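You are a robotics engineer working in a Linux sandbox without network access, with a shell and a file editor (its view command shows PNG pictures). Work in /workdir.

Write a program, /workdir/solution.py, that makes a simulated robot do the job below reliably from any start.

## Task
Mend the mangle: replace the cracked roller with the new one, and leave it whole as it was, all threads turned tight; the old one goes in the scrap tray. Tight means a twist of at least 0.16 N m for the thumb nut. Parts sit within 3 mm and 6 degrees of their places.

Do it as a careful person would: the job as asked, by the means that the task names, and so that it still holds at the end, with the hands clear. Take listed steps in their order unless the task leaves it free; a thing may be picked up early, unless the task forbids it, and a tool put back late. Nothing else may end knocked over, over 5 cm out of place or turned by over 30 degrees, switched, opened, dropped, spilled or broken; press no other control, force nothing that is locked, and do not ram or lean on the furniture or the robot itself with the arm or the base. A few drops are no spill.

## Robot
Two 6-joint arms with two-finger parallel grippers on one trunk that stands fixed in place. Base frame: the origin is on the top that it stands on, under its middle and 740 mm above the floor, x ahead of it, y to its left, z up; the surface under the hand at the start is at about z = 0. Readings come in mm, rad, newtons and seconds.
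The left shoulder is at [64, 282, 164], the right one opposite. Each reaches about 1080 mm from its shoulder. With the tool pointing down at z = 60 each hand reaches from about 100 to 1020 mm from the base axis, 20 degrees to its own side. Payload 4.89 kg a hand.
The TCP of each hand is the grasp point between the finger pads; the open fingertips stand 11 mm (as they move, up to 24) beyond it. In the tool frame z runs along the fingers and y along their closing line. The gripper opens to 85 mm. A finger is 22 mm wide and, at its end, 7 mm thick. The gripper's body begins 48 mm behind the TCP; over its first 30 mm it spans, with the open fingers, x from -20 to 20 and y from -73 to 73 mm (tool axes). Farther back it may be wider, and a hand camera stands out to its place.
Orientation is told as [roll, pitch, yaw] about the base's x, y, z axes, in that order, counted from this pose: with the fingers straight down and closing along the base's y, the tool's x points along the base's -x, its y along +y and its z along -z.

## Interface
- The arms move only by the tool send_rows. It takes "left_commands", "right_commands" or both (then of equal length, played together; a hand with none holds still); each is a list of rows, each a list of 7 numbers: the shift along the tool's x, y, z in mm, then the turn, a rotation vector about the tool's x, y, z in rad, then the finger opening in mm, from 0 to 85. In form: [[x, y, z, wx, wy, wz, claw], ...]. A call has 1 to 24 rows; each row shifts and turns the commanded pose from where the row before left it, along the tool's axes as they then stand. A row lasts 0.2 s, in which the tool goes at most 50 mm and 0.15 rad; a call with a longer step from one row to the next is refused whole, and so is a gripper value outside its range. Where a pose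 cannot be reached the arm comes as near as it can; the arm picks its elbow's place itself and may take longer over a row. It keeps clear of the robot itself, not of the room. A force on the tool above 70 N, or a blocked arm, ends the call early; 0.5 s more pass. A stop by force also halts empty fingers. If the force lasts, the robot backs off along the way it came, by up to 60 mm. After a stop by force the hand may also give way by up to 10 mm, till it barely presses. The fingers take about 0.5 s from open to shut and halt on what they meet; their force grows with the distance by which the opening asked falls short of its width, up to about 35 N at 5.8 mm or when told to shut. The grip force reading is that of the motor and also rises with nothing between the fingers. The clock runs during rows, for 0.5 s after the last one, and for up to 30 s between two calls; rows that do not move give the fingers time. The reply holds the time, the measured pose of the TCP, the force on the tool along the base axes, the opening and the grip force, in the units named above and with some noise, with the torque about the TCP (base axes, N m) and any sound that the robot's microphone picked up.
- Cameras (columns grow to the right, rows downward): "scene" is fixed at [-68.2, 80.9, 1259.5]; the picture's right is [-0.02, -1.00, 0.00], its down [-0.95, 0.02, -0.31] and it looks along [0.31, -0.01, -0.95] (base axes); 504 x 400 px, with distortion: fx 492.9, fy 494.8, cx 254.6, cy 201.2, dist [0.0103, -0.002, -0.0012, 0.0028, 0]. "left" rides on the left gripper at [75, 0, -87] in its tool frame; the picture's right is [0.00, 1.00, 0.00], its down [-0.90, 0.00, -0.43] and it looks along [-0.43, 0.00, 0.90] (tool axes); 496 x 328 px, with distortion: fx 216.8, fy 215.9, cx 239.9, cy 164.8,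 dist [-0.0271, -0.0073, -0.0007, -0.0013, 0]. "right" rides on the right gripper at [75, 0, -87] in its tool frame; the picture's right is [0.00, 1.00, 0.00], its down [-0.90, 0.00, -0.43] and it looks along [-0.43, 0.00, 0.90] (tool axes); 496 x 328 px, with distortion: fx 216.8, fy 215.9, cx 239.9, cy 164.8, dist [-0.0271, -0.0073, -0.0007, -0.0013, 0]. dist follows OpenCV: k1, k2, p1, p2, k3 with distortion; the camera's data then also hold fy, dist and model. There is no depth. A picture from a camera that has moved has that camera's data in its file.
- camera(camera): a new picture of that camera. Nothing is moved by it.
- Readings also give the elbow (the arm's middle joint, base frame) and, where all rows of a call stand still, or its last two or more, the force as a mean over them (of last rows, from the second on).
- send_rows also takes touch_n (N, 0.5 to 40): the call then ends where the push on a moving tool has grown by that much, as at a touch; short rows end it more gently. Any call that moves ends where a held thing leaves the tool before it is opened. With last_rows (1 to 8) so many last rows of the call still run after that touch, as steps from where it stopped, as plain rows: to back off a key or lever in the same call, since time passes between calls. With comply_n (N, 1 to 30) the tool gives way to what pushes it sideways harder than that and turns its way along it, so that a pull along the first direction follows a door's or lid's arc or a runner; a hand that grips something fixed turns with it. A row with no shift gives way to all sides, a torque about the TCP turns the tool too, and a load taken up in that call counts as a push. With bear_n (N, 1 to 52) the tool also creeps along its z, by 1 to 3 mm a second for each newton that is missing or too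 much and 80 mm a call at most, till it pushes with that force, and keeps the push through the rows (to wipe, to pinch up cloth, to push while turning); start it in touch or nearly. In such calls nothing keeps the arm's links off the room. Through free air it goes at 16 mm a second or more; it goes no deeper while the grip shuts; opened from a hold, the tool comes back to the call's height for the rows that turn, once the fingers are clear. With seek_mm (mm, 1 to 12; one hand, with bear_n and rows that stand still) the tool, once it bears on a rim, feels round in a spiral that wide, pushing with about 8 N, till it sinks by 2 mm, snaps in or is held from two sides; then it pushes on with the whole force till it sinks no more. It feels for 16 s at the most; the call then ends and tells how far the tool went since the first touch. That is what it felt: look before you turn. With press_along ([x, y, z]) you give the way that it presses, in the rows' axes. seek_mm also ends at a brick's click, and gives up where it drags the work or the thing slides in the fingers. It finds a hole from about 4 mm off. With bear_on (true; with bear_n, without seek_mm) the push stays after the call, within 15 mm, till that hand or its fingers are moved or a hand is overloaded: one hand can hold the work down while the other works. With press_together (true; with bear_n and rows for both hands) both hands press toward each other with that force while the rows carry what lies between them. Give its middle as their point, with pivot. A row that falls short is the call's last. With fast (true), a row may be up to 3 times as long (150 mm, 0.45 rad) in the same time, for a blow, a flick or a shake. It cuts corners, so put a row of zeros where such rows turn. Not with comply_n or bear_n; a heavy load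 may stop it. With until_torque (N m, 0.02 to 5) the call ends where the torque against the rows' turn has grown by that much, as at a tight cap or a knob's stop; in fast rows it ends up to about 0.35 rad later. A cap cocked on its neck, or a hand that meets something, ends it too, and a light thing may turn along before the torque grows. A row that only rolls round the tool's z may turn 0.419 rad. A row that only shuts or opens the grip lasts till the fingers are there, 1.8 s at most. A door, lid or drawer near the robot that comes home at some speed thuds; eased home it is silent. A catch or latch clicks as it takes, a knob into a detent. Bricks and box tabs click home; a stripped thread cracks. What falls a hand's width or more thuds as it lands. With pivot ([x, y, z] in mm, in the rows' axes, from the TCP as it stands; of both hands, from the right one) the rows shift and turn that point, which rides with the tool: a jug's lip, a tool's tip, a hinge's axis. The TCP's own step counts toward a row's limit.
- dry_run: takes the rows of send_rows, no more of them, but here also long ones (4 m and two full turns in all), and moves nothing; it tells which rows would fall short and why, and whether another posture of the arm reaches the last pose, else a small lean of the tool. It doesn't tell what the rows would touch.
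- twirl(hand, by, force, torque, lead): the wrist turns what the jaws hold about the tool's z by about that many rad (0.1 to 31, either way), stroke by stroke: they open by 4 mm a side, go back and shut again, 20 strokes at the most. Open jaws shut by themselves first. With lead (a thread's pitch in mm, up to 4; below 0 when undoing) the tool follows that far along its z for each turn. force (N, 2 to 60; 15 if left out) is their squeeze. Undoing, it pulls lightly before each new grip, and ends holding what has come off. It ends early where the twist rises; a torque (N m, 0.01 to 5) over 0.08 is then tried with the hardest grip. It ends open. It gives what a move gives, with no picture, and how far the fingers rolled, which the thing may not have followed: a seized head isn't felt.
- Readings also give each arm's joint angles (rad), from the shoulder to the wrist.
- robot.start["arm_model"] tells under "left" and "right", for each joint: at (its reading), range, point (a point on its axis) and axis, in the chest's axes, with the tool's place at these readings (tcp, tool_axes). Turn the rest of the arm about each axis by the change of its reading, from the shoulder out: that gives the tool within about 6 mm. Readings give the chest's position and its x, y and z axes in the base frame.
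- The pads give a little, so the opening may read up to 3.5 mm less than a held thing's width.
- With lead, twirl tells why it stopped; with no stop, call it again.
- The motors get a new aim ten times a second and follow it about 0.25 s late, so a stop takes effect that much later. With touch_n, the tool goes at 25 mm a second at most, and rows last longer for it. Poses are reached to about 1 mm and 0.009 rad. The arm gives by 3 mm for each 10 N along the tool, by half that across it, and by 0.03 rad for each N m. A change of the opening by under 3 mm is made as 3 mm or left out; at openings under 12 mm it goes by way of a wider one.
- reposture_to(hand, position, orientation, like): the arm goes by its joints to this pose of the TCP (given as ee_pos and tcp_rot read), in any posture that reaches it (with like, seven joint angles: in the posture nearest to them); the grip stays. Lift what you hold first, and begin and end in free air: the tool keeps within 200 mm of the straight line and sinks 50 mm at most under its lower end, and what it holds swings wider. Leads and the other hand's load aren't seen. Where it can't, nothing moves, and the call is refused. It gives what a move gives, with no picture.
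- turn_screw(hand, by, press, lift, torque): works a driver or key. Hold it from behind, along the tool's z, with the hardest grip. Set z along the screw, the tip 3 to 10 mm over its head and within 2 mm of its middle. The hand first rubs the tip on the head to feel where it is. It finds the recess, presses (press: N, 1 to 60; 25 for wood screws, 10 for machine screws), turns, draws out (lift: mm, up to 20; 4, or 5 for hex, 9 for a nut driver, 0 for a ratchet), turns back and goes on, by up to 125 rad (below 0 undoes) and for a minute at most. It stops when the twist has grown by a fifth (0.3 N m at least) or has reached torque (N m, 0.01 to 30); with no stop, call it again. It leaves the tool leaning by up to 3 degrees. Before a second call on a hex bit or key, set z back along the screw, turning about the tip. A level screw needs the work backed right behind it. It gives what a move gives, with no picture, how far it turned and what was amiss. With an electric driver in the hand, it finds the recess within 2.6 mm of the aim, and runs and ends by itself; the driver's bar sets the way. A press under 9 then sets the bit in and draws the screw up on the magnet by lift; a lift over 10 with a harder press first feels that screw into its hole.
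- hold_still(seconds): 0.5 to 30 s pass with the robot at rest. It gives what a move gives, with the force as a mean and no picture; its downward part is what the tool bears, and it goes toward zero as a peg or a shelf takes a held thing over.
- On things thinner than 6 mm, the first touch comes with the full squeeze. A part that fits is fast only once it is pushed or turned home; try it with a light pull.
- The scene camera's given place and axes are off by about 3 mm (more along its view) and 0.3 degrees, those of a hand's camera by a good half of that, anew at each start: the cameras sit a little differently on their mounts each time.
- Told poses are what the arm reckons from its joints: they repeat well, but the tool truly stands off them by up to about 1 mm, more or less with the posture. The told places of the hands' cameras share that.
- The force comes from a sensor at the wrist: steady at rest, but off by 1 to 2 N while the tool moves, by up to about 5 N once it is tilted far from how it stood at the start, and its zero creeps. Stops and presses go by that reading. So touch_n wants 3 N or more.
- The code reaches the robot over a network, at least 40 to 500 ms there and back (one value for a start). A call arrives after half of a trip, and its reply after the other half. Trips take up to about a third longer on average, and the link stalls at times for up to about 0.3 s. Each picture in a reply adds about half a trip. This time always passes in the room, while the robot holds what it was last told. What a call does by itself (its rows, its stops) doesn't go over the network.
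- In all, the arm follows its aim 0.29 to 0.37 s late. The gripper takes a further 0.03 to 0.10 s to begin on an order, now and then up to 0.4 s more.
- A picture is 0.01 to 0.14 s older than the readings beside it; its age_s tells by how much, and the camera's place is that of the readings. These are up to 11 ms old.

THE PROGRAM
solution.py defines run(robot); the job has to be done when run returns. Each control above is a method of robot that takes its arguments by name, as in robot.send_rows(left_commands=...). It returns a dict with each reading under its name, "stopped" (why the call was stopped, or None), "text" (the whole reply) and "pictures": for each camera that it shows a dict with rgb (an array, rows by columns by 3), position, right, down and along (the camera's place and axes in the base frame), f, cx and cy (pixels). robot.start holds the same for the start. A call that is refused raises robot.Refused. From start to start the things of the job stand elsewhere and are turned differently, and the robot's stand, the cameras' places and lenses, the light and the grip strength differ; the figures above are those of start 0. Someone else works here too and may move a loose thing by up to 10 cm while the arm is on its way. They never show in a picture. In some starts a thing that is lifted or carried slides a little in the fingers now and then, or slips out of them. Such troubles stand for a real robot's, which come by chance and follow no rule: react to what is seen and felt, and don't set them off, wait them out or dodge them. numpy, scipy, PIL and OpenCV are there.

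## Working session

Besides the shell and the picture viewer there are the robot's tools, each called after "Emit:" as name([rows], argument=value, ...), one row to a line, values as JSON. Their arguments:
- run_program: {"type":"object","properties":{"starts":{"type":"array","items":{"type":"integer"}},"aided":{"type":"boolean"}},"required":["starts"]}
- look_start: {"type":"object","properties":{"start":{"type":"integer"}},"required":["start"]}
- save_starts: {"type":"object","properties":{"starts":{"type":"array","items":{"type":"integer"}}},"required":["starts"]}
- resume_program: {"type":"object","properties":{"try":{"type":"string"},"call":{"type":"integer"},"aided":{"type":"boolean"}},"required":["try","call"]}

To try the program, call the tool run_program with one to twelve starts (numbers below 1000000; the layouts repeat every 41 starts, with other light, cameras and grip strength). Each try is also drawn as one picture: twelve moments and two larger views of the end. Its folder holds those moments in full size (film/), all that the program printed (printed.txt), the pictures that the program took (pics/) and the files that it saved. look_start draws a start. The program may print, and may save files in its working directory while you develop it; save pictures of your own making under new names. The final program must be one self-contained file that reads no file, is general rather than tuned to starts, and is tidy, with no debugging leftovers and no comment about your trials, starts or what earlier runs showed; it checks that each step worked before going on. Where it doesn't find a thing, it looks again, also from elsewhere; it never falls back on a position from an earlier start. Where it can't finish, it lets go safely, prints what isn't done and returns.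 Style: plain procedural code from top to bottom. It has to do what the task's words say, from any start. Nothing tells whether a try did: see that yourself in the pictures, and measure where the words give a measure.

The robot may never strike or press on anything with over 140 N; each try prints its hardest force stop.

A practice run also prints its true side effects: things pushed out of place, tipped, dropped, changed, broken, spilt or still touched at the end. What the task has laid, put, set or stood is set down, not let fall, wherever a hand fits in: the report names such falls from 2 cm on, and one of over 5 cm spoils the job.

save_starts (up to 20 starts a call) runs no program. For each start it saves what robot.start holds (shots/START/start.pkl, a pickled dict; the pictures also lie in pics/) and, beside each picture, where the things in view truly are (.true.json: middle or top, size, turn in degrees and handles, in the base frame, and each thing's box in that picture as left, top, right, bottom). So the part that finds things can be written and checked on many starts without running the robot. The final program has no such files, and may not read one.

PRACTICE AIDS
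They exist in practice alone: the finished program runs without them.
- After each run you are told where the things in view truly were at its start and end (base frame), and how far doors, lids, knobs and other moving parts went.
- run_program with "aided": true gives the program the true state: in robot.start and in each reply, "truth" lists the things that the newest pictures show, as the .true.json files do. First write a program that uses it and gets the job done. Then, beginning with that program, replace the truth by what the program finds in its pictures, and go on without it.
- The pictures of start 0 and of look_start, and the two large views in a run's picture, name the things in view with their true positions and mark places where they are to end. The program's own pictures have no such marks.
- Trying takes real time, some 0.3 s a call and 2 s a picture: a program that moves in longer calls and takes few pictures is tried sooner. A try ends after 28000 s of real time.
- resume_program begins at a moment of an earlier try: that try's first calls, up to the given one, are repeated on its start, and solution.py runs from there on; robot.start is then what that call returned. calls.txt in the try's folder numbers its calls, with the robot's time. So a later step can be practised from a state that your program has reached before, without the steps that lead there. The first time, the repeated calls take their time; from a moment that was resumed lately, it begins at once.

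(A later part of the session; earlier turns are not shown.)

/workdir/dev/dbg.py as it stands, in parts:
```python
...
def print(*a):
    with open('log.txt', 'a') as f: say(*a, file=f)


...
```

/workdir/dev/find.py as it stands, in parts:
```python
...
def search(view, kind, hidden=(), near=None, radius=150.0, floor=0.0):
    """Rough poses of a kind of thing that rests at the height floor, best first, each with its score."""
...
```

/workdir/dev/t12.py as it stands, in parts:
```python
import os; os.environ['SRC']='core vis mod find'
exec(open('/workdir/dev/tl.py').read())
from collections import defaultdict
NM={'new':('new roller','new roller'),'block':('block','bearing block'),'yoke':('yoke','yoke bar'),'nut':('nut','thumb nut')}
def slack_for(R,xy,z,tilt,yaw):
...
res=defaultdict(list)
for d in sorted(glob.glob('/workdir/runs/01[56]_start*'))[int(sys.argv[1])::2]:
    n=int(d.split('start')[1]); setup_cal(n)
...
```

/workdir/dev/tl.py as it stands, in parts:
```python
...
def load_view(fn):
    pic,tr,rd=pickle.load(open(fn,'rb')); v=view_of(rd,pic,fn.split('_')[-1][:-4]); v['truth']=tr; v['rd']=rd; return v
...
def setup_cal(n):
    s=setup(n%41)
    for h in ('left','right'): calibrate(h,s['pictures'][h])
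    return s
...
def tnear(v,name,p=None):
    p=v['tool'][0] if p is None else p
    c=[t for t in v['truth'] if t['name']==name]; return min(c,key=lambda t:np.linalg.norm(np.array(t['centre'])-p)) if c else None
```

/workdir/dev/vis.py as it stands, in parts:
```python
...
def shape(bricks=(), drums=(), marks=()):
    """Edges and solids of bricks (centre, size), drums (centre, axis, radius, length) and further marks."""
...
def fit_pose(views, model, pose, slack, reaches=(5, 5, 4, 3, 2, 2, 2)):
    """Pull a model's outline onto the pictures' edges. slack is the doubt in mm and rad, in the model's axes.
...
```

View /workdir/dev/v.png

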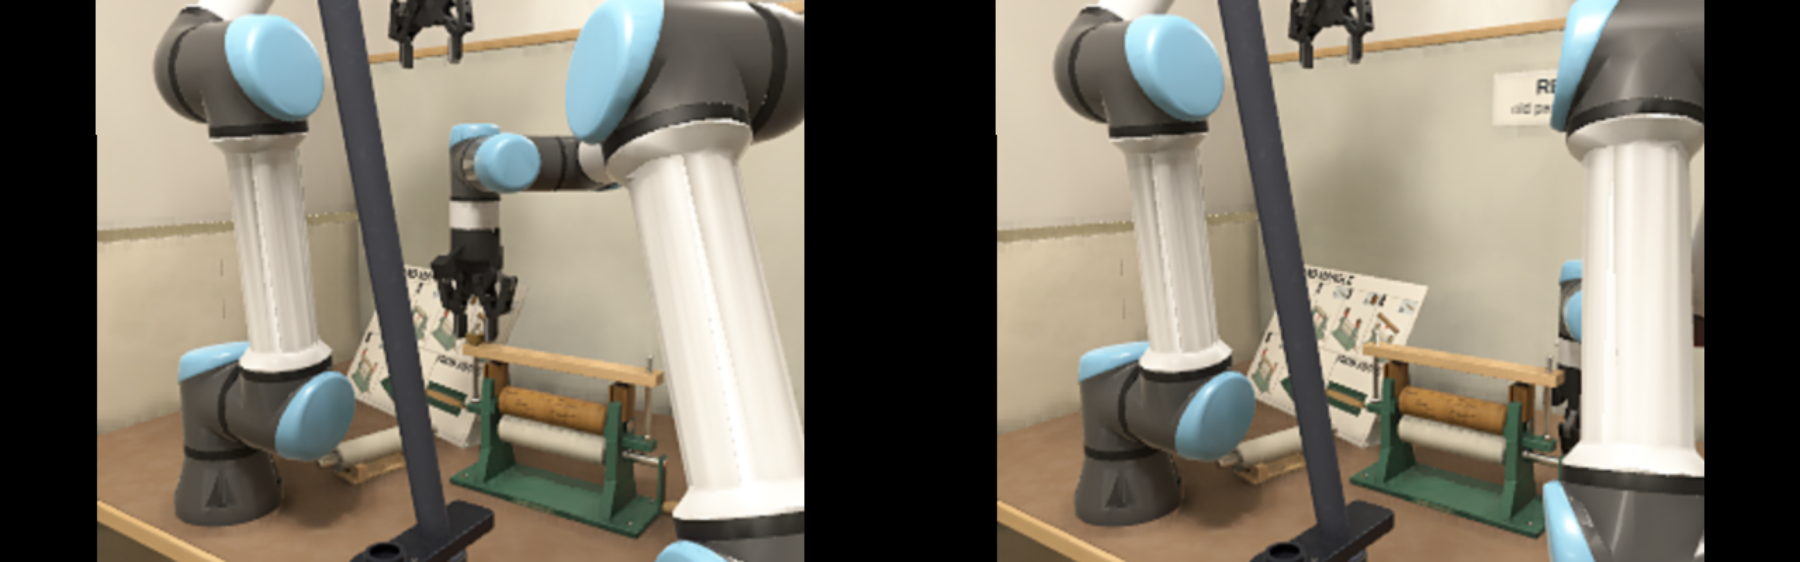

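```bash
cd /workdir; cat > dev/t13.py <<'E'
import os; os.environ['SRC']='core vis mod find'
exec(open('/workdir/dev/tl.py').read())
DISC=shape(drums=[(2*Z,Z,14.8,12)])
NM={'new':('new roller','new roller',10),'block':('block','bearing block',24),'yoke':('yoke','yoke bar',17.5),'nut':('nut','thumb nut',19)}
for d in sorted(glob.glob('/workdir/runs/01[56]_start*'))[int(sys.argv[1])::2]:
    n=int(d.split('start')[1]); setup_cal(n)
    fs=sorted(glob.glob(d+'/p*.pkl'))
    cal=[load_view(f) for f in fs if '_calib_' in f]; v=load_view([f for f in fs if 'nutover' in f][0])
    c=v['tool'][0]*[1,1,0]+217*Z
    ref,sh=fit_pose(cal,DISC,(c,np.eye(3)),np.array([3,3,3,0,0,0]))
    a,sa=fit_pose([v],DISC,(c,np.eye(3)),np.array([3,3,0,0,0,0]))
    b,sb=fit_pose([v],DISC,(c,np.eye(3)),np.array([3,3,3,0,0,0]))
    e,se=fit_pose([v,cal[0]],DISC,(c,np.eye(3)),np.array([3,3,3,0,0,0]))
    # basin
    ok=[np.linalg.norm(fit_pose([v],DISC,(c+(dx,dy,0),np.eye(3)),np.array([5,5,0,0,0,0]),(8,6,4,3,2,2))[0][0]-a[0])<0.5 for dx,dy in ((4,0),(-4,0),(0,4),(0,-4),(0,7),(0,-7))]
    print(n,'rod ref',(ref[0]-c).round(1),round(sh,2),'fixz',(a[0]-ref[0]).round(1),round(sa,2),'free',(b[0]-ref[0]).round(1),'two',(e[0]-ref[0]).round(1),''.join('+' if o else '-' for o in ok))
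    for f in fs:
        if '_over_' not in f and '_in_' not in f: continue
        tag=f.split('/')[-1].split('_')[1].rstrip('-1'); k,name,dz=NM[tag]; K=KINDS[k]
        v=load_view(f); t=tnear(v,name); p,R=v['tool']
        if t is None or np.linalg.norm(t['centre']-p)>60: continue
        long=k in('yoke','new roller'); turn=np.diag([-1.,1,-1])
        sl=np.array([0 if long else 2,0.5,4,0.01,0.05,0 if k=='nut' else 0.01])
        rs=[fit_pose([v],K['model'],(p+R@(0,0,dz+s),R@turn),sl) for s in (0,5,10,15,20)]
        (q,Q),sh=max(rs,key=lambda r:r[1])
        print(n,k.replace(' ',''),'in' if '_in_' in f else 'over','slide',round((R.T@(t['centre']-p))[2]-dz,1),'err',(R.T@(q-t['centre'])).round(1),'rot',np.degrees(Rotation.from_matrix((R@turn).T@Q).as_rotvec()).round(1),[round(r[1],2) for r in rs].__repr__().replace('np.float64',''))
E
(python dev/t13.py 0 > /tmp/a.txt &  python dev/t13.py 1 > /tmp/b.txt; wait); cat /tmp/a.txt /tmp/b.txt | sort -k2,3 -s > /tmp/c.txt; grep " rod " /tmp/c.txt; for k in newroller yoke; do grep " $k over" /tmp/c.txt; done;  grep " block over" /tmp/c.txt | head -12; grep " nut over" /tmp/c.txt | head -12; python - <<'E'
import re,numpy as np,collections
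D=collections.defaultdict(list)
for l in open('/tmp/c.txt'):
    w=l.split()
    if w[1]=='rod': continue
    e=np.array(re.search(r'err \[(.*?)\]',l).group(1).split(),float); r=np.array(re.search(r'rot \[(.*?)\]',l).group(1).split(),float)
    s=max(map(float,re.findall(r'\((0\.\d+)\)',l)))
    D[w[1],w[2]].append(np.r_[e,r,s])
np.set_printoptions(precision=2,suppress=True,linewidth=200)
for k,v in D.items(): v=np.array(v); print(k,len(v),'mean',v.mean(0),'sd',v.std(0),'min share',v[:,-1].min(),'maxerr',np.abs(v[:,:3]).max(0))
E
```

```text
1 rod ref [0.3 0.4 1.1] 0.51 fixz [ 0.2  0.2 -1.1] 0.38 free [-0.2  0.2 -0.1] two [-0.2  0.2  0. ] +-++--
33 rod ref [-0.5 -0.9  0.6] 0.58 fixz [ 0.3  0.3 -0.6] 0.54 free [-0.5  0.3  0.9] two [-0.1  0.3  0.4] ++++-+
10 rod ref [ 0.3 -0.7 -0.3] 0.51 fixz [-0.4  0.4  0.3] 0.49 free [-1.   0.4  1.8] two [-0.2  0.4  0.4] ++++-+
12 rod ref [-1.6  0.2 -0.4] 0.47 fixz [-0.2  0.   0.4] 0.47 free [-0.4  0.1  0.9] two [-0.1  0.2  0.3] ++++--
15 rod ref [-0.3 -0.   0.5] 0.54 fixz [ 0.3 -0.1 -0.5] 0.46 free [-0.4  0.1  1.1] two [0.  0.2 0.3] +-++--
19 rod ref [ 0.2 -0.7  0.7] 0.49 fixz [-0.1  0.4 -0.7] 0.43 free [-0.7  0.4  0.6] two [-0.3  0.3  0.1] +-++++
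3 rod ref [0.5 0.1 0.3] 0.53 fixz [-0.1 -0.1 -0.3] 0.51 free [-0.9  0.   1.3] two [-0.3  0.1  0.1] +-+++-
6 rod ref [-0.3 -0.5  1. ] 0.57 fixz [ 0.3  0.2 -1. ] 0.5 free [-0.5  0.3  0.8] two [-0.2  0.3  0.2] +-++-+
14 rod ref [-0.5 -0.5  0.8] 0.47 fixz [ 0.3  0.2 -0.8] 0.42 free [-0.3  0.3  0.4] two [-0.4  0.3  0.7] +-++-+
5 rod ref [-0.6  0.4  0.6] 0.47 fixz [ 0.3 -0.  -0.6] 0.46 free [-0.4  0.1  0.9] two [-0.1  0.2  0.3] +-+++-
11 rod ref [-0.2 -0.3  1. ] 0.53 fixz [ 0.2 -0.1 -1. ] 0.48 free [-0.4 -0.   0.3] two [-0.2  0.   0. ] +-++-+
13 rod ref [-0.6 -0.3 -0. ] 0.52 fixz [-0.   0.1  0. ] 0.49 free [-0.7  0.1  1.5] two [-0.2  0.3  0.5] ++++-+
17 rod ref [-0.7 -0.6  0.1] 0.49 fixz [-0.4 -0.2 -0.1] 0.48 free [-0.8 -0.2  0.8] two [-0.3 -0.1 -0.2] ++++-+
2 rod ref [ 0.   0.2 -0. ] 0.54 fixz [-0.1 -0.2  0. ] 0.52 free [-0.7 -0.   1.4] two [-0.3  0.2  0.4] ++++++
4 rod ref [-0.4  0.4  0.3] 0.52 fixz [-0.1  0.1 -0.3] 0.47 free [-0.9  0.3  1.4] two [-0.1  0.3  0.2] +++++-
8 rod ref [ 0.3 -0.7  0.7] 0.54 fixz [-0.1  0.1 -0.7] 0.47 free [-0.8  0.2  0.7] two [-0.4  0.1  0. ] +-++-+
10 newroller over slide -0.7 err [-0.1  0.2 -0.6] rot [-0.  -0.2  0. ] [(0.63), (0.62), (0.62), (0.42), (0.07)]
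12 newroller over slide 0.0 err [-0.3  0.6  0.2] rot [-0.  -0.2  0.1] [(0.59), (0.59), (0.59), (0.59), (0.13)]
15 newroller over slide -0.2 err [ 1.  -0.3  0.4] rot [-0.   0.2  0. ] [(0.62), (0.62), (0.61), (0.66), (0.08)]
19 newroller over slide 1.1 err [ 0.3 -0.4 -0.2] rot [ 0.  -0.2 -0.1] [(0.59), (0.59), (0.59), (0.62), (0.32)]
3 newroller over slide 0.1 err [ 0.1 -0.  -0. ] rot [-0.   0.1 -0. ] [(0.61), (0.61), (0.61), (0.61), (0.04)]
6 newroller over slide 1.0 err [ 0.3  0.2 -0.6] rot [ 0.   0.1 -0.1] [(0.6), (0.6), (0.6), (0.61), (0.12)]
14 newroller over slide -0.4 err [ 0.4  0.8 -0.1] rot [ 0.  -0.6 -0.3] [(0.63), (0.63), (0.64), (0.63), (0.09)]
13 newroller over slide 7.5 err [-0.2  0.1 -0.1] rot [-0.   0.4  0.1] [(0.54), (0.56), (0.56), (0.56), (0.56)]
2 newroller over slide 1.2 err [ 0.5 -0.3 -0.9] rot [-0.  -0.3  0.2] [(0.67), (0.67), (0.67), (0.59), (0.31)]
4 newroller over slide 0.2 err [ 0.8 -0.8 -0.1] rot [-0.   0.2  0.2] [(0.59), (0.59), (0.59), (0.67), (0.04)]
8 newroller over slide 0.1 err [ 0.   0.3 -0.3] rot [-0.  -0.1  0.2] [(0.62), (0.62), (0.62), (0.62), (0.22)]
10 yoke over slide 0.2 err [0.2 0.6 1.8] rot [-0.   0.1  0. ] [(0.77), (0.77), (0.76), (0.75), (0.71)]
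12 yoke over slide 0.3 err [0.3 1.4 1.8] rot [-0.  -0.1 -0.2] [(0.66), (0.65), (0.62), (0.59), (0.53)]
15 yoke over slide -0.6 err [ 0.3 -0.1  1.7] rot [-0.   0.   0.1] [(0.77), (0.76), (0.76), (0.75), (0.73)]
3 yoke over slide -0.1 err [0.1 0.4 2.1] rot [-0.   0.  -0.4] [(0.71), (0.71), (0.69), (0.64), (0.55)]
6 yoke over slide -0.2 err [ 1.  -0.3  2.4] rot [-0.   0.1  0.1] [(0.74), (0.74), (0.71), (0.7), (0.56)]
14 yoke over slide 2.0 err [-0.6 -0.2  0.8] rot [-0.  -0.3  0.1] [(0.68), (0.67), (0.64), (0.64), (0.59)]
13 yoke over slide -0.2 err [0.1 0.1 2.6] rot [0.  0.4 0.2] [(0.78), (0.78), (0.78), (0.76), (0.74)]
2 yoke over slide 0.4 err [0.8 0.  2.6] rot [ 0.  -0.   0.2] [(0.68), (0.69), (0.68), (0.66), (0.59)]
4 yoke over slide 1.0 err [-0.3 -0.   1.6] rot [-0.  -0.1  0.2] [(0.86), (0.85), (0.85), (0.84), (0.81)]
8 yoke over slide -0.2 err [ 0.9 -0.5  1.3] rot [-0.  -0.4 -0.4] [(0.7), (0.7), (0.68), (0.66), (0.54)]
10 block over slide -0.4 err [ 0.8 -0.3  1.2] rot [-0.1 -0.7  0. ] [(0.59), (0.58), (0.4), (0.38), (0.17)]
10 block over slide 0.4 err [1.4 0.1 1. ] rot [-0.1 -0.6  0. ] [(0.59), (0.59), (0.4), (0.37), (0.15)]
12 block over slide 0.5 err [ 1.8 -0.4 -0.1] rot [-0.1 -1.4  0. ] [(0.51), (0.34), (0.33), (0.17), (0.16)]
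12 block over slide -0.6 err [1.1 0.8 0.7] rot [-0.1 -0.7  0. ] [(0.54), (0.54), (0.34), (0.16), (0.14)]
15 block over slide 9.2 err [ 1.7  0.1 -0.1] rot [-0.  -1.2 -0. ] [(0.27), (0.41), (0.6), (0.6), (0.41)]
15 block over slide 2.6 err [1.  0.1 0.5] rot [ 0.1 -1.1  0. ] [(0.39), (0.59), (0.41), (0.39), (0.16)]
19 block over slide -0.4 err [0.3 0.7 1.6] rot [ 0.2 -0.1 -0. ] [(0.44), (0.44), (0.33), (0.25), (0.13)]
3 block over slide 0.4 err [ 1.8  0.3 -0.2] rot [-0.  -0.7 -0. ] [(0.57), (0.39), (0.39), (0.18), (0.17)]
3 block over slide 0.1 err [ 1.  -0.5  0.2] rot [-0.2 -1.2  0.1] [(0.57), (0.56), (0.4), (0.3), (0.16)]
6 block over slide 0.3 err [ 0.8  0.5 -0.5] rot [-0.2 -1.8  0. ] [(0.58), (0.57), (0.41), (0.17), (0.17)]
6 block over slide 0.1 err [ 1.2  0.2 -0.4] rot [-0.2 -1.4  0.1] [(0.63), (0.61), (0.42), (0.17), (0.16)]
14 block over slide 3.1 err [ 2.   0.2 -0.3] rot [-0.  -1.7 -0.1] [(0.34), (0.5), (0.35), (0.33), (0.17)]
10 nut over slide -0.3 err [ 0.7 -0.  -0.2] rot [-0.  -0.4 -0. ] [(0.67), (0.65), (0.23), (0.28), (0.3)]
10 nut over slide -0.1 err [0.8 0.3 0.2] rot [-0.  -0.5  0. ] [(0.69), (0.67), (0.31), (0.26), (0.28)]
12 nut over slide -0.7 err [ 1.1 -0.1 -0. ] rot [-0.  -0.7 -0. ] [(0.67), (0.65), (0.24), (0.25), (0.24)]
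12 nut over slide 0.1 err [ 1.4 -0.4 -0.1] rot [-0.  -0.6  0. ] [(0.67), (0.65), (0.23), (0.24), (0.24)]
15 nut over slide 0.3 err [-0.4  0.3 -0.4] rot [ 0.  -0.3  0. ] [(0.65), (0.64), (0.27), (0.29), (0.3)]
15 nut over slide -0.4 err [ 0.4  0.1 -0.4] rot [ 0.  -0.5 -0. ] [(0.72), (0.71), (0.29), (0.29), (0.27)]
3 nut over slide -0.7 err [ 0.3  0.3 -0.4] rot [-0.  -0.6 -0. ] [(0.67), (0.3), (0.29), (0.3), (0.11)]
3 nut over slide 0.3 err [ 0.7  0.3 -0.7] rot [-0.  -0.7  0. ] [(0.66), (0.65), (0.29), (0.29), (0.28)]
6 nut over slide -0.7 err [ 0.4  0.  -0.1] rot [-0.  -0.9 -0. ] [(0.66), (0.61), (0.25), (0.25), (0.28)]
6 nut over slide -0.5 err [-0.1  0.3  0. ] rot [ 0.  -0.6  0. ] [(0.71), (0.71), (0.29), (0.31), (0.28)]
14 nut over slide -0.0 err [ 0.5 -0.2 -0.5] rot [-0.  -0.8  0. ] [(0.61), (0.6), (0.22), (0.22), (0.08)]
14 nut over slide 3.0 err [-0.1 -0.2 -0.4] rot [-0.  -0.9  0. ] [(0.62), (0.62), (0.25), (0.23), (0.24)]
('block', 'in') 21 mean [ 1.28  0.07  0.37 -0.04 -0.33  0.    0.55] sd [0.34 0.52 0.47 0.16 0.65 0.04 0.05] min share 0.43 maxerr [1.8 1.4 1.6]
('block', 'over') 21 mean [ 1.19  0.11  0.25 -0.03 -1.11  0.01  0.56] sd [0.57 0.38 0.58 0.12 0.42 0.05 0.05] min share 0.44 maxerr [2.  0.8 1.6]
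('newroller', 'in') 11 mean [ 0.26  0.18 -0.25  0.   -0.22  0.05  0.61] sd [0.34 0.45 0.65 0.   0.48 0.16 0.04] min share 0.57 maxerr [0.6 1.  1.7]
('newroller', 'over') 11 mean [ 0.25  0.04 -0.21  0.   -0.05  0.03  0.63] sd [0.39 0.44 0.36 0.   0.27 0.15 0.03] min share 0.56 maxerr [1.  0.8 0.9]
('nut', 'in') 19 mean [ 0.8   0.02 -0.73  0.    0.09  0.    0.63] sd [0.31 0.19 0.36 0.   0.25 0.   0.04] min share 0.52 maxerr [1.5 0.5 1.3]
('nut', 'over') 19 mean [ 0.48  0.06 -0.35  0.   -0.53  0.    0.67] sd [0.43 0.26 0.36 0.   0.21 0.   0.03] min share 0.61 maxerr [1.4 0.4 1.1]
('yoke', 'in') 10 mean [ 0.25 -0.02  1.73  0.    0.26  0.03  0.79] sd [0.54 0.45 0.38 0.   0.42 0.13 0.06] min share 0.69 maxerr [1.1 0.9 2.3]
('yoke', 'over') 10 mean [ 0.28  0.14  1.87  0.   -0.03 -0.01  0.74] sd [0.49 0.52 0.55 0.   0.21 0.23 0.06] min share 0.66 maxerr [1.  1.4 2.6]
```

```bash
cd /workdir; ls; ls dev; cat dev/core.py
```

```text
dev
pics
runs
shots
solution.py
start0
core.py
cstat.py
dbg.py
find.py
fing.npy
g1.py
g2.py
geo.py
lib0.py
lib1.py
m0.png
m1.png
m2.png
m3.png
mod.py
mont.py
skel.py
summ.py
t1.py
t10.py
t11.py
t12.py
t13.py
t2.py
t3.py
t4.py
t5.py
t6.py
t7.py
t8.py
t9.py
t_arm.py
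t_fing.py
tl.py
up.py
v.png
v2.png
vis.py
import numpy as np
import cv2
from scipy.spatial.transform import Rotation

PI = np.pi
X, Y, Z = np.eye(3)

# The mangle's frame: u across it, v along its rollers, z up from the table.
ROD_V, ROD_TOP = 137.0, 229.0
BLOCK_V = 100.0
ROLLER_Z, BLOCK_Z, YOKE_Z, NUT_Z = 130.0, 139.0, 193.0, 209.0
THREAD_PITCH = 1.25
TRAVEL_Z = 300.0

world = {}


class Stuck(Exception):
    """A step of the job could not be finished."""


# ---------------------------------------------------------------- geometry

def spin(vector):
    return Rotation.from_rotvec(vector).as_matrix()


def wrap(angle):
    return (angle + PI) % (2 * PI) - PI


def heading(yaw):
    return np.array([np.cos(yaw), np.sin(yaw), 0.0])


def tool_axes(yaw, pitch=0.0, roll=0.0):
    """Tool axes for fingers down and the camera looking along yaw."""
    return Rotation.from_euler('xyz', [roll, pitch, yaw]).as_matrix() @ np.diag([-1.0, 1.0, -1.0])


def on_mangle(u, v, z):
    return world['origin'] + spin(Z * world['yaw']) @ np.array([u, v, z], float)


def tip_reach(opening):
    """How far the fingertips stand beyond the TCP."""
    return np.sqrt(57.15 ** 2 - (opening / 2 - 4.9) ** 2) - 32.8


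# ---------------------------------------------------------------- arm model and clearances

def arm_posture(hand, p, R):
    """Swing, wrist roll and link spheres (x, y, z, radius) for a pose, or None if out of reach."""
    side = 1.0 if hand == 'right' else -1.0
    shoulder = world['shoulder'][hand]
    wrist = p - 242 * R[:, 2]
    dx, dy = (wrist - shoulder)[:2]
    if np.hypot(dx, dy) < 170:
        return None
    swing = np.arctan2(dy, dx) - side * np.arcsin(134 / np.hypot(dx, dy))
    out, inward = heading(swing), side * heading(swing + PI / 2)
    last = side * np.cross(R[:, 2], inward)
    last /= np.linalg.norm(last)
    fore = wrist - 100 * last - 127 * inward
    far, high = (fore - shoulder) @ out, fore[2] - shoulder[2]
    span = np.hypot(far, high)
    if not 170 < span < 808:
        return None
    lift = np.arctan2(high, far) + np.arccos((425 ** 2 + span ** 2 - 392 ** 2) / (850 * span))
    elbow = shoulder + 425 * (np.cos(lift) * out + np.sin(lift) * Z)
    roll = np.arctan2(np.cross(R[:, 0], last) @ R[:, 2], -R[:, 0] @ last)
    links = [(shoulder, shoulder + 150 * inward, 66), (shoulder + 138 * inward, elbow + 138 * inward, 50),
             (elbow, elbow + 150 * inward, 64), (elbow, fore, 48), (fore - 15 * inward, fore + 127 * inward, 46),
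             (wrist - 100 * last, wrist, 46), (wrist - 15 * R[:, 2], p - 115 * R[:, 2], 43)]
    spheres = [np.c_[np.linspace(a, b, 10), np.full(10, r)] for a, b, r in links]
    return swing, roll, np.vstack(spheres)


def hand_spheres(p, R, opening):
    half, tip = opening / 2, tip_reach(opening)
    finger = [(half + 3.5, tip - 4, 4, 7), (half + 5, tip - 13, 6, 5), (half + 7, tip - 25, 8, 3),
              (half + 13, tip - 42, 13, 6), (half / 2 + 34, tip - 60, 16, 4), (48, -75, 20, 0)]
    local = [(sx * x, sy * y, z, r) for y, z, r, x in finger for sx in (-1, 1) for sy in (-1, 1)]
    local = np.array(local + [(0, 0, -84, 38), (45, 0, -118, 22), (82, 0, -102, 28)], float)
    return np.c_[p + local[:, :3] @ R.T, local[:, 3]]


def box(centre, R, size):
    return np.asarray(centre, float), R, np.asarray(size, float) / 2


def mangle_boxes():
    R = spin(Z * world['yaw'])
    pieces = [(0, 0, 5, 110, 282, 10), (0, 0, 110, 44, 186, 86), (0, -175, 88, 20, 30, 24), (0, -195, 48, 36, 70, 36)]
    for side in (-1, 1):
        pieces += [(0, side * 100, 28, 90, 18, 56), (0, side * 100, 110, 60, 18, 110),
                   (0, side * 128, 105, 24, 44, 26), (0, side * ROD_V, 170, 8, 8, 120)]
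    return [box(on_mangle(*piece[:3]), R, piece[3:]) for piece in pieces]


def gap(spheres, boxes):
    """Least distance between any of the spheres and any of the boxes."""
    least = np.inf
    for centre, R, half in boxes:
        over = np.abs((spheres[:, :3] - centre) @ R) - half
        distance = np.linalg.norm(np.maximum(over, 0), axis=1) + np.minimum(over.max(axis=1), 0)
        least = min(least, (distance - spheres[:, 3]).min())
    return least


# ---------------------------------------------------------------- moving

def reading(hand, name):
    return world['reply'][hand + '_' + name]


def measured(hand):
    roll, pitch, yaw = reading(hand, 'tcp_rot')
    return np.array(reading(hand, 'ee_pos'), float), tool_axes(yaw, pitch, roll)


def force(hand):
    return np.array(world['reply'].get(hand + '_mean force', reading(hand, 'wrist_force')), float)


def wrist_roll(hand):
    """The last joint, counted as a turn about the tool's z."""
    return reading(hand, 'joint angles')[6] * (1 if hand == 'right' else -1)


def rest(hand, count=2, jaw=None):
    return [[0, 0, 0, 0, 0, 0, world['jaw'][hand] if jaw is None else jaw]] * count


def send(hand, rows, **options):
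    """Play rows and keep track of the commanded pose. Returns why they were stopped, or None."""
    for first in range(0, len(rows), 24):
        part = [[float(value) for value in row] for row in rows[first:first + 24]]
        reply = world['reply'] = world['robot'].send_rows(**{hand + '_commands': part}, **options)
        world['jaw'][hand] = part[-1][6]
        if reply['stopped']:
            world['aim'][hand] = measured(hand)
            log(hand, 'STOP ' + reply['stopped'][:100])
            return reply['stopped']
        p, R = world['aim'][hand]
        for row in part:
            p, R = p + R @ row[:3], R @ spin(row[3:6])
        world['aim'][hand] = p, R
    return None


def path(hand, start, goal, step):
    """Poses along a straight line, turning the way that the last joint's range allows."""
    (p0, R0), (p1, R1) = start, goal
    first, last = arm_posture(hand, p0, R0), arm_posture(hand, p1, R1)
    turn = wrap(np.arctan2(R1[1, 1], R1[0, 1]) - np.arctan2(R0[1, 1], R0[0, 1]))
    if first and last:
        allowed = (last[0] - first[0]) - (last[1] - first[1])
        turn += 2 * PI * np.round((allowed - turn) / (2 * PI))
    lean = Rotation.from_matrix((spin(Z * turn) @ R0).T @ R1).as_rotvec()
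    count = int(max(np.linalg.norm(p1 - p0) / step, (abs(turn) + np.linalg.norm(lean)) / 0.148)) + 1
    return [(p0 + t * (p1 - p0), spin(Z * turn * t) @ R0 @ spin(lean * t)) for t in np.linspace(0, 1, count + 1)]


def move(hand, p, R=None, jaw=None, step=45.0, pause=0, **options):
    start = world['aim'][hand]
    jaw = world['jaw'][hand] if jaw is None else jaw
    poses = path(hand, start, (np.asarray(p, float), start[1] if R is None else R), step)
    rows = [[*(Ra.T @ (pb - pa)), *Rotation.from_matrix(Ra.T @ Rb).as_rotvec(), jaw]
            for (pa, Ra), (pb, Rb) in zip(poses, poses[1:])]
    return send(hand, rows + rest(hand, pause, jaw), **options)


def move_exactly(hand, p, R=None, jaw=None, step=45.0):
    """In free air: go to the pose, and take out what the measured pose is still off."""
    R = world['aim'][hand][1] if R is None else R
    for _ in range(3):
        stopped = move(hand, p, R, jaw, step, pause=2)
        if stopped:
            return stopped
        at, axes = world['aim'][hand] = measured(hand)
        if np.linalg.norm(at - p) < 0.45 and Rotation.from_matrix(axes.T @ R).magnitude() < 0.005:
            break
    return None


def roll_rows(angle, jaw, advance=0.0, rate=0.415):
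    count = int(abs(angle) / rate) + 1
    return [[0, 0, advance / count, 0, 0, angle / count, jaw]] * count


def set_jaw(hand, jaw):
    return send(hand, rest(hand, 2, jaw))
```

```bash
cd /workdir; cat dev/vis.py; cat dev/mod.py
```

```text
# ---------------------------------------------------------------- pictures

# Colours relative to the table's: log(R/G), log(G/B), log(brightness).
COLOURS = {
    'table': [(0.01, 0.02, -0.25), (0, -0.01, 0), (-0.03, -0.06, 0.25), (0.01, 0.03, -0.7)],
    'wood': [(0, 0.13, 0), (-0.02, 0.09, 0.35), (-0.04, 0.05, 0.5), (-0.1, 0.04, 0.6)],
    'brass': [(0, 0.32, 0), (-0.04, 0.24, 0.45), (-0.12, 0.14, 0.8), (0.04, 0.48, -0.3)],
    'orange': [(0.12, 0.28, -0.3), (0.08, 0.18, -0.1), (0.16, 0.38, -0.7), (0.09, 0.17, -0.8)],
    'cream': [(-0.16, -0.12, 0.55), (-0.14, -0.09, 0.1)],
    'glare': [(-0.22, -0.22, 0.85), (-0.22, -0.05, 0.9)],
    'grey': [(-0.17, -0.15, -0.6), (-0.35, -0.45, -0.4), (-0.45, -0.35, 0.2)],
    'black': [(-0.17, -0.15, -1.2), (-0.08, -0.05, -1.4)],
    'green': [(-0.5, 0, -0.55), (-0.38, -0.1, 0.15), (-0.3, 0.05, -0.7)],
    'red': [(0.25, -0.2, -0.1), (0.5, -0.17, -0.5), (0.75, -0.1, -1.2)],
}


def colour_shares(rgb):
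    """For each colour class, how far every pixel belongs to it."""
    red, green, blue = np.moveaxis(np.log(cv2.GaussianBlur(rgb, (0, 0), 0.8) + 6), -1, 0)
    tint = np.dstack([red - green, green - blue, green])
    brown = tint[(np.abs(tint[..., 0] - 0.25) < 0.16) & (np.abs(tint[..., 1] - 0.27) < 0.17) & (green > 3.9)]
    table = np.median(brown, axis=0) if len(brown) > 500 else np.array([0.22, 0.27, 4.75])
    for _ in range(4):
        close = brown[np.linalg.norm(brown[:, :2] - table[:2], axis=1) < 0.05]
        table = np.median(close, axis=0) if len(close) > 200 else table
    scale = np.array([1.3, 1.0, 0.18], np.float32)
    tint = (tint - table.astype(np.float32)) * scale
    apart = np.stack([np.min([np.linalg.norm(tint - scale * np.float32(shade), axis=2) for shade in shades], axis=0)
                      for shades in COLOURS.values()])
    weight = np.exp((apart.min(axis=0) - apart) / 0.015)
    return dict(zip(COLOURS, weight / weight.sum(axis=0)))


def project(view, points):
    local = (points - view['position']) @ view['axes']
    return local[..., :2] / np.maximum(local[..., 2:], 1.0) * view['focal'] + view['centre']


def sample(image, pixels):
    """The image at these pixels; zero outside it."""
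    flat = np.clip(pixels, -9, 2000).reshape(-1, 2).astype(np.float32)
    flat = np.pad(flat, ((0, -len(flat) % 1024), (0, 0))).reshape(-1, 1024, 2)
    values = cv2.remap(image, flat, None, cv2.INTER_LINEAR).reshape(-1, *image.shape[2:])
    return values[:pixels.size // 2].reshape(pixels.shape[:-1] + image.shape[2:])


def fill_hull(image, view, points, value):
    if ((points - view['position']) @ view['axes'][:, 2]).min() > 5:
        hull = cv2.convexHull(np.clip(project(view, points), -4000, 4000).round().astype(np.int32))
        cv2.fillConvexPoly(image, hull, value)


def make_view(picture, hand, tool, opening):
    """A picture without distortion, with its camera's pose and a mask of what the fingers leave free."""
    matrix = np.array([[picture['f'], 0, picture['cx']], [0, picture['fy'], picture['cy']], [0, 0, 1]])
    rgb = cv2.undistort(picture['rgb'].astype(np.float32), matrix, np.array(picture['dist'], float))
    (p, R), (position, axes) = tool, world['mount'][hand]
    view = {'rgb': rgb, 'position': p + R @ position, 'axes': R @ axes,
            'focal': np.diag(matrix)[:2], 'centre': matrix[:2, 2] - 0.5}
    mixed = rgb @ np.float32([[0.33, 1.2, 0], [0.34, -1.2, 1.2], [0.33, 0, -1.2]])
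    view['mixed'] = cv2.GaussianBlur(mixed, (0, 0), 0.6)
    free = cv2.erode((rgb.max(axis=2) > 0).astype(np.float32), np.ones((7, 7)), borderValue=0)
    half, tip = opening / 2, tip_reach(opening)
    finger = [(12, half + 0.5, tip + 1), (12, half + 8, tip + 1), (12, half + 17, tip - 14), (12, half + 0.5, tip - 38)]
    links = [(20, half, tip - 39), (17, half + 31, tip - 42), (20, 10, -62), (17, half / 2 + 52, -68), (20, 12, -85)]
    for piece in (finger, links, [(13, 0, -47), (13, 38, -47), (38, 0, -70), (38, 38, -70)]):
        for side in (-1, 1):
            corners = np.array([(sign * x, side * y, z) for x, y, z in piece for sign in (-1, 1)])
            fill_hull(free, view, p + corners @ R.T, 0)
    view['free'] = free
    return view


# ---------------------------------------------------------------- fitting outlines

def line(start, end, spacing=3.0):
    start, end = np.array(start, float), np.array(end, float)
    length = np.linalg.norm(end - start)
    count = int(min(length / spacing, 45)) + 1
    steps = (np.arange(count)[:, None] + 0.5) / count
    return np.hstack([start + steps * (end - start), np.tile((end - start) / length, (count, 1))])


def ring(centre, axis, radius):
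    first, second = np.roll(axis, 1), np.roll(axis, 2)
    angles = np.linspace(0, 2 * PI, int(12 + 2 * radius), endpoint=False)[:, None]
    return np.hstack([centre + radius * (np.cos(angles) * first + np.sin(angles) * second),
                      np.cos(angles) * second - np.sin(angles) * first])


def shape(bricks=(), drums=(), marks=()):
    """Edges and solids of bricks (centre, size), drums (centre, axis, radius, length) and further marks."""
    edges, solids = list(marks), []
    for centre, size in bricks:
        centre, half = np.array(centre, float), np.array(size) / 2
        for axis in np.eye(3):
            for first, second in ((1, 1), (1, -1), (-1, 1), (-1, -1)):
                middle = centre + half * (first * np.roll(axis, 1) + second * np.roll(axis, 2))
                edges.append(line(middle - half * axis, middle + half * axis))
        normals = np.vstack([np.eye(3), -np.eye(3)])
        solids.append((normals, normals @ centre + np.tile(half, 2) - 0.3))
    for centre, axis, radius, length in drums:
        edges += [ring(centre + end * axis * length / 2, axis, radius) for end in (-1, 1)]
        normals = np.vstack([axis, -axis, ring(0, axis, 1.0)[:, :3]])
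        reach = np.r_[[length / 2 - 0.3] * 2, np.full(len(normals) - 2, 0.965 * radius)]
        solids.append((normals, normals @ centre + reach))
    return {'edges': np.vstack(edges), 'solids': solids, 'drums': drums}


def seen_edges(model, eye):
    """The model's edge points, with their directions, that can be seen from eye (in its own axes)."""
    edges = [model['edges']]
    for centre, axis, radius, length in model['drums']:
        toward = eye - centre - axis * ((eye - centre) @ axis)
        near = radius / max(np.linalg.norm(toward), 1e-6)
        if near < 0.9:
            for side in (-1, 1):
                limb = centre + near * (near * toward + side * np.sqrt(1 - near ** 2) * np.cross(axis, toward))
                edges.append(line(limb - axis * length / 2, limb + axis * length / 2))
    edges = np.vstack(edges)
    for normals, offsets in model['solids']:
        rate = (eye - edges[:, :3]) @ normals.T
        cross = (offsets - edges[:, :3] @ normals.T) / np.where(np.abs(rate) < 1e-9, 1e-9, rate)
        enter, leave = np.where(rate < 0, cross, 0).max(axis=1), np.where(rate >= 0, cross, 1).min(axis=1)
        edges = edges[np.maximum(enter, 0) >= leave]
    return edges


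def match_edges(view, model, pose, reach):
    """For each seen edge point: the Jacobian, the way to the nearest step in the picture, and how clear that is."""
    p, R = pose
    edges = seen_edges(model, (view['position'] - p) @ R)
    pixels = project(view, p + edges[:, :3] @ R.T)
    keep = sample(view['free'], pixels) > 0.9
    edges, pixels = edges[keep], pixels[keep]
    if len(edges) == 0:
        return np.zeros((0, 6)), np.zeros(0), np.zeros(0)
    points = edges[:, :3]
    moved = [project(view, p + (points + 0.01 * step) @ R.T) - pixels
             for step in [edges[:, 3:], X, Y, Z, *(np.cross(axis, points) / 100 for axis in np.eye(3))]]
    along = moved[0] / np.maximum(np.linalg.norm(moved[0], axis=1, keepdims=True), 1e-9)
    across = along[:, ::-1] * [-1, 1]
    jacobian = np.stack([(step * across).sum(axis=1) for step in moved[1:]], axis=1) * np.repeat([100, 10000], 3)
    ways = np.arange(-reach - 1, reach + 1.01, 0.5)
    grid = pixels[:, None] + ways[:, None] * across[:, None]
    profile = sum(sample(view['mixed'], grid + shift * along[:, None]) for shift in (-1.2, 0, 1.2)) / 3
    slope = np.linalg.norm(profile[:, 2:] - profile[:, :-2], axis=2)
    clear = slope / (0.06 * profile[:, 1:-1, 0] + 4)
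    clear = clear ** 2 / (1 + clear ** 2) * (sample(view['free'], grid[:, 1:-1]) > 0.9)
    peaks = (slope[:, 1:-1] >= slope[:, :-2]) & (slope[:, 1:-1] > slope[:, 2:])
    merit = peaks * clear[:, 1:-1] * np.exp(-0.5 * (ways[2:-2] / (0.7 * reach)) ** 2)
    rows, best = np.arange(len(points)), merit.argmax(axis=1)
    before, top, after = (slope[rows, best + step] for step in range(3))
    way = ways[2:-2][best] + 0.25 * np.clip((after - before) / np.maximum(2 * top - before - after, 1e-6), -1, 1)
    return jacobian, way, clear[rows, best + 1] * peaks[rows, best]


def fit_pose(views, model, pose, slack, reaches=(5, 5, 4, 3, 2, 2, 2)):
    """Pull a model's outline onto the pictures' edges. slack is the doubt in mm and rad, in the model's axes.

    Returns the pose and the share of the outline that found an edge."""
    p, R = pose
    total, stiffness, share = np.zeros(6), np.diag(1 / np.maximum(slack, 1e-5) ** 2), 0.0
    for reach in reaches:
        jacobian, way, clear = (np.concatenate(column) for column in
                                zip(*[match_edges(view, model, (p, R), reach) for view in views]))
        if len(way) < 20:
            return pose, 0.0
        step = np.zeros(6)
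        for tolerance in reach * np.array([1.0, 0.5, 0.3, 0.25]):
            weight = clear ** 2 / (1 + ((way - jacobian @ step) / tolerance) ** 2) ** 2 * min(1, 150 / len(way))
            step = np.linalg.solve(jacobian.T @ (weight[:, None] * jacobian) + stiffness,
                                   jacobian.T @ (weight * way) - stiffness @ total)
        p, R, total = p + R @ step[:3], R @ spin(step[3:]), total + step
        share = np.mean(clear * np.exp(-0.5 * ((way - jacobian @ step) / 0.7) ** 2))
    return (p, R), share


# ---------------------------------------------------------------- the things

# Straight pieces of the open gripper's outline, as its own camera sees them (tool axes, one side).
GRIPPER_OUTLINE = [((10.99, 47.98, 7.92), (11.08, 43.3, 7.49)), ((6.68, 42.0, 9.6), (-6.53, 41.84, 9.02)),
                   ((-9.26, 41.97, 5.54), (-9.48, 42.05, -22.33)), ((11.69, 12.89, -49.16), (11.36, 7.51, -48.98)),
                   ((11.35, 5.84, -49.48), (11.37, 1.0, -50.8)), ((7.59, 55.67, -2.13), (7.69, 55.65, -19.66)),
                   ((11.84, 43.65, 3.94), (11.93, 43.6, -23.62))]

# Each part in its own axes, from its middle: x is the way that lies along the rollers, z is up.
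ORIGIN = np.zeros(3)
NUT = shape(drums=[(2 * Z, Z, 14.8, 12), (-6 * Z, Z, 8.5, 4)], marks=[ring(end * 8 * Z, Z, 3.9) for end in (-1, 1)])
BLOCK = shape(bricks=[((-10.4, 0, -3), (2.8, 31.5, 48)), ((10.4, 0, -3), (2.8, 31.5, 48)), ((0, 0, -3), (18, 18, 48))],
              drums=[(24.3 * Z, Z, 7.5, 6.6)])
YOKE = shape(bricks=[(ORIGIN, (304, 32, 16))],
             marks=[ring(side * ROD_V * X + end * 8 * Z, Z, 4.75) for side in (-1, 1) for end in (-1, 1)])
ROLLER = shape(drums=[(ORIGIN, X, 21, 168), (ORIGIN, X, 8.4, 229)])
TRAY = shape(bricks=[(ORIGIN, (280, 115, 30))])
CRADLE = shape(bricks=[(-9 * Z, (140, 60, 8)), (-60 * X, (20, 60, 26)), (60 * X, (20, 60, 26))])


def calibrate(hand, picture):
    """Correct the camera's place on the hand by the outline of the open fingers in its picture."""
    position, axes = world['mount'][hand]
    view = make_view(picture, hand, (ORIGIN, np.eye(3)), 85)
    view['free'][:-3] = 1
    model = shape(marks=[line(np.multiply(a, (1, side, 1)) - position, np.multiply(b, (1, side, 1)) - position, 1.5)
                         for a, b in GRIPPER_OUTLINE for side in (-1, 1)])
    starts = [ORIGIN] + [sign * 2.5 * axes[:, i] for sign in (-1, 1) for i in range(3)]
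    slack = np.array([2, 2, 2, 0.0015, 0.0015, 0.0015])
    (p, R), share = max((fit_pose([view], model, (position + start, np.eye(3)), slack, (8, 6, 4, 3, 2, 2))
                         for start in starts), key=lambda result: result[1])
    if share > 0.6:
        world['mount'][hand] = R.T @ (position - p) + position, R.T @ axes
    return share
```

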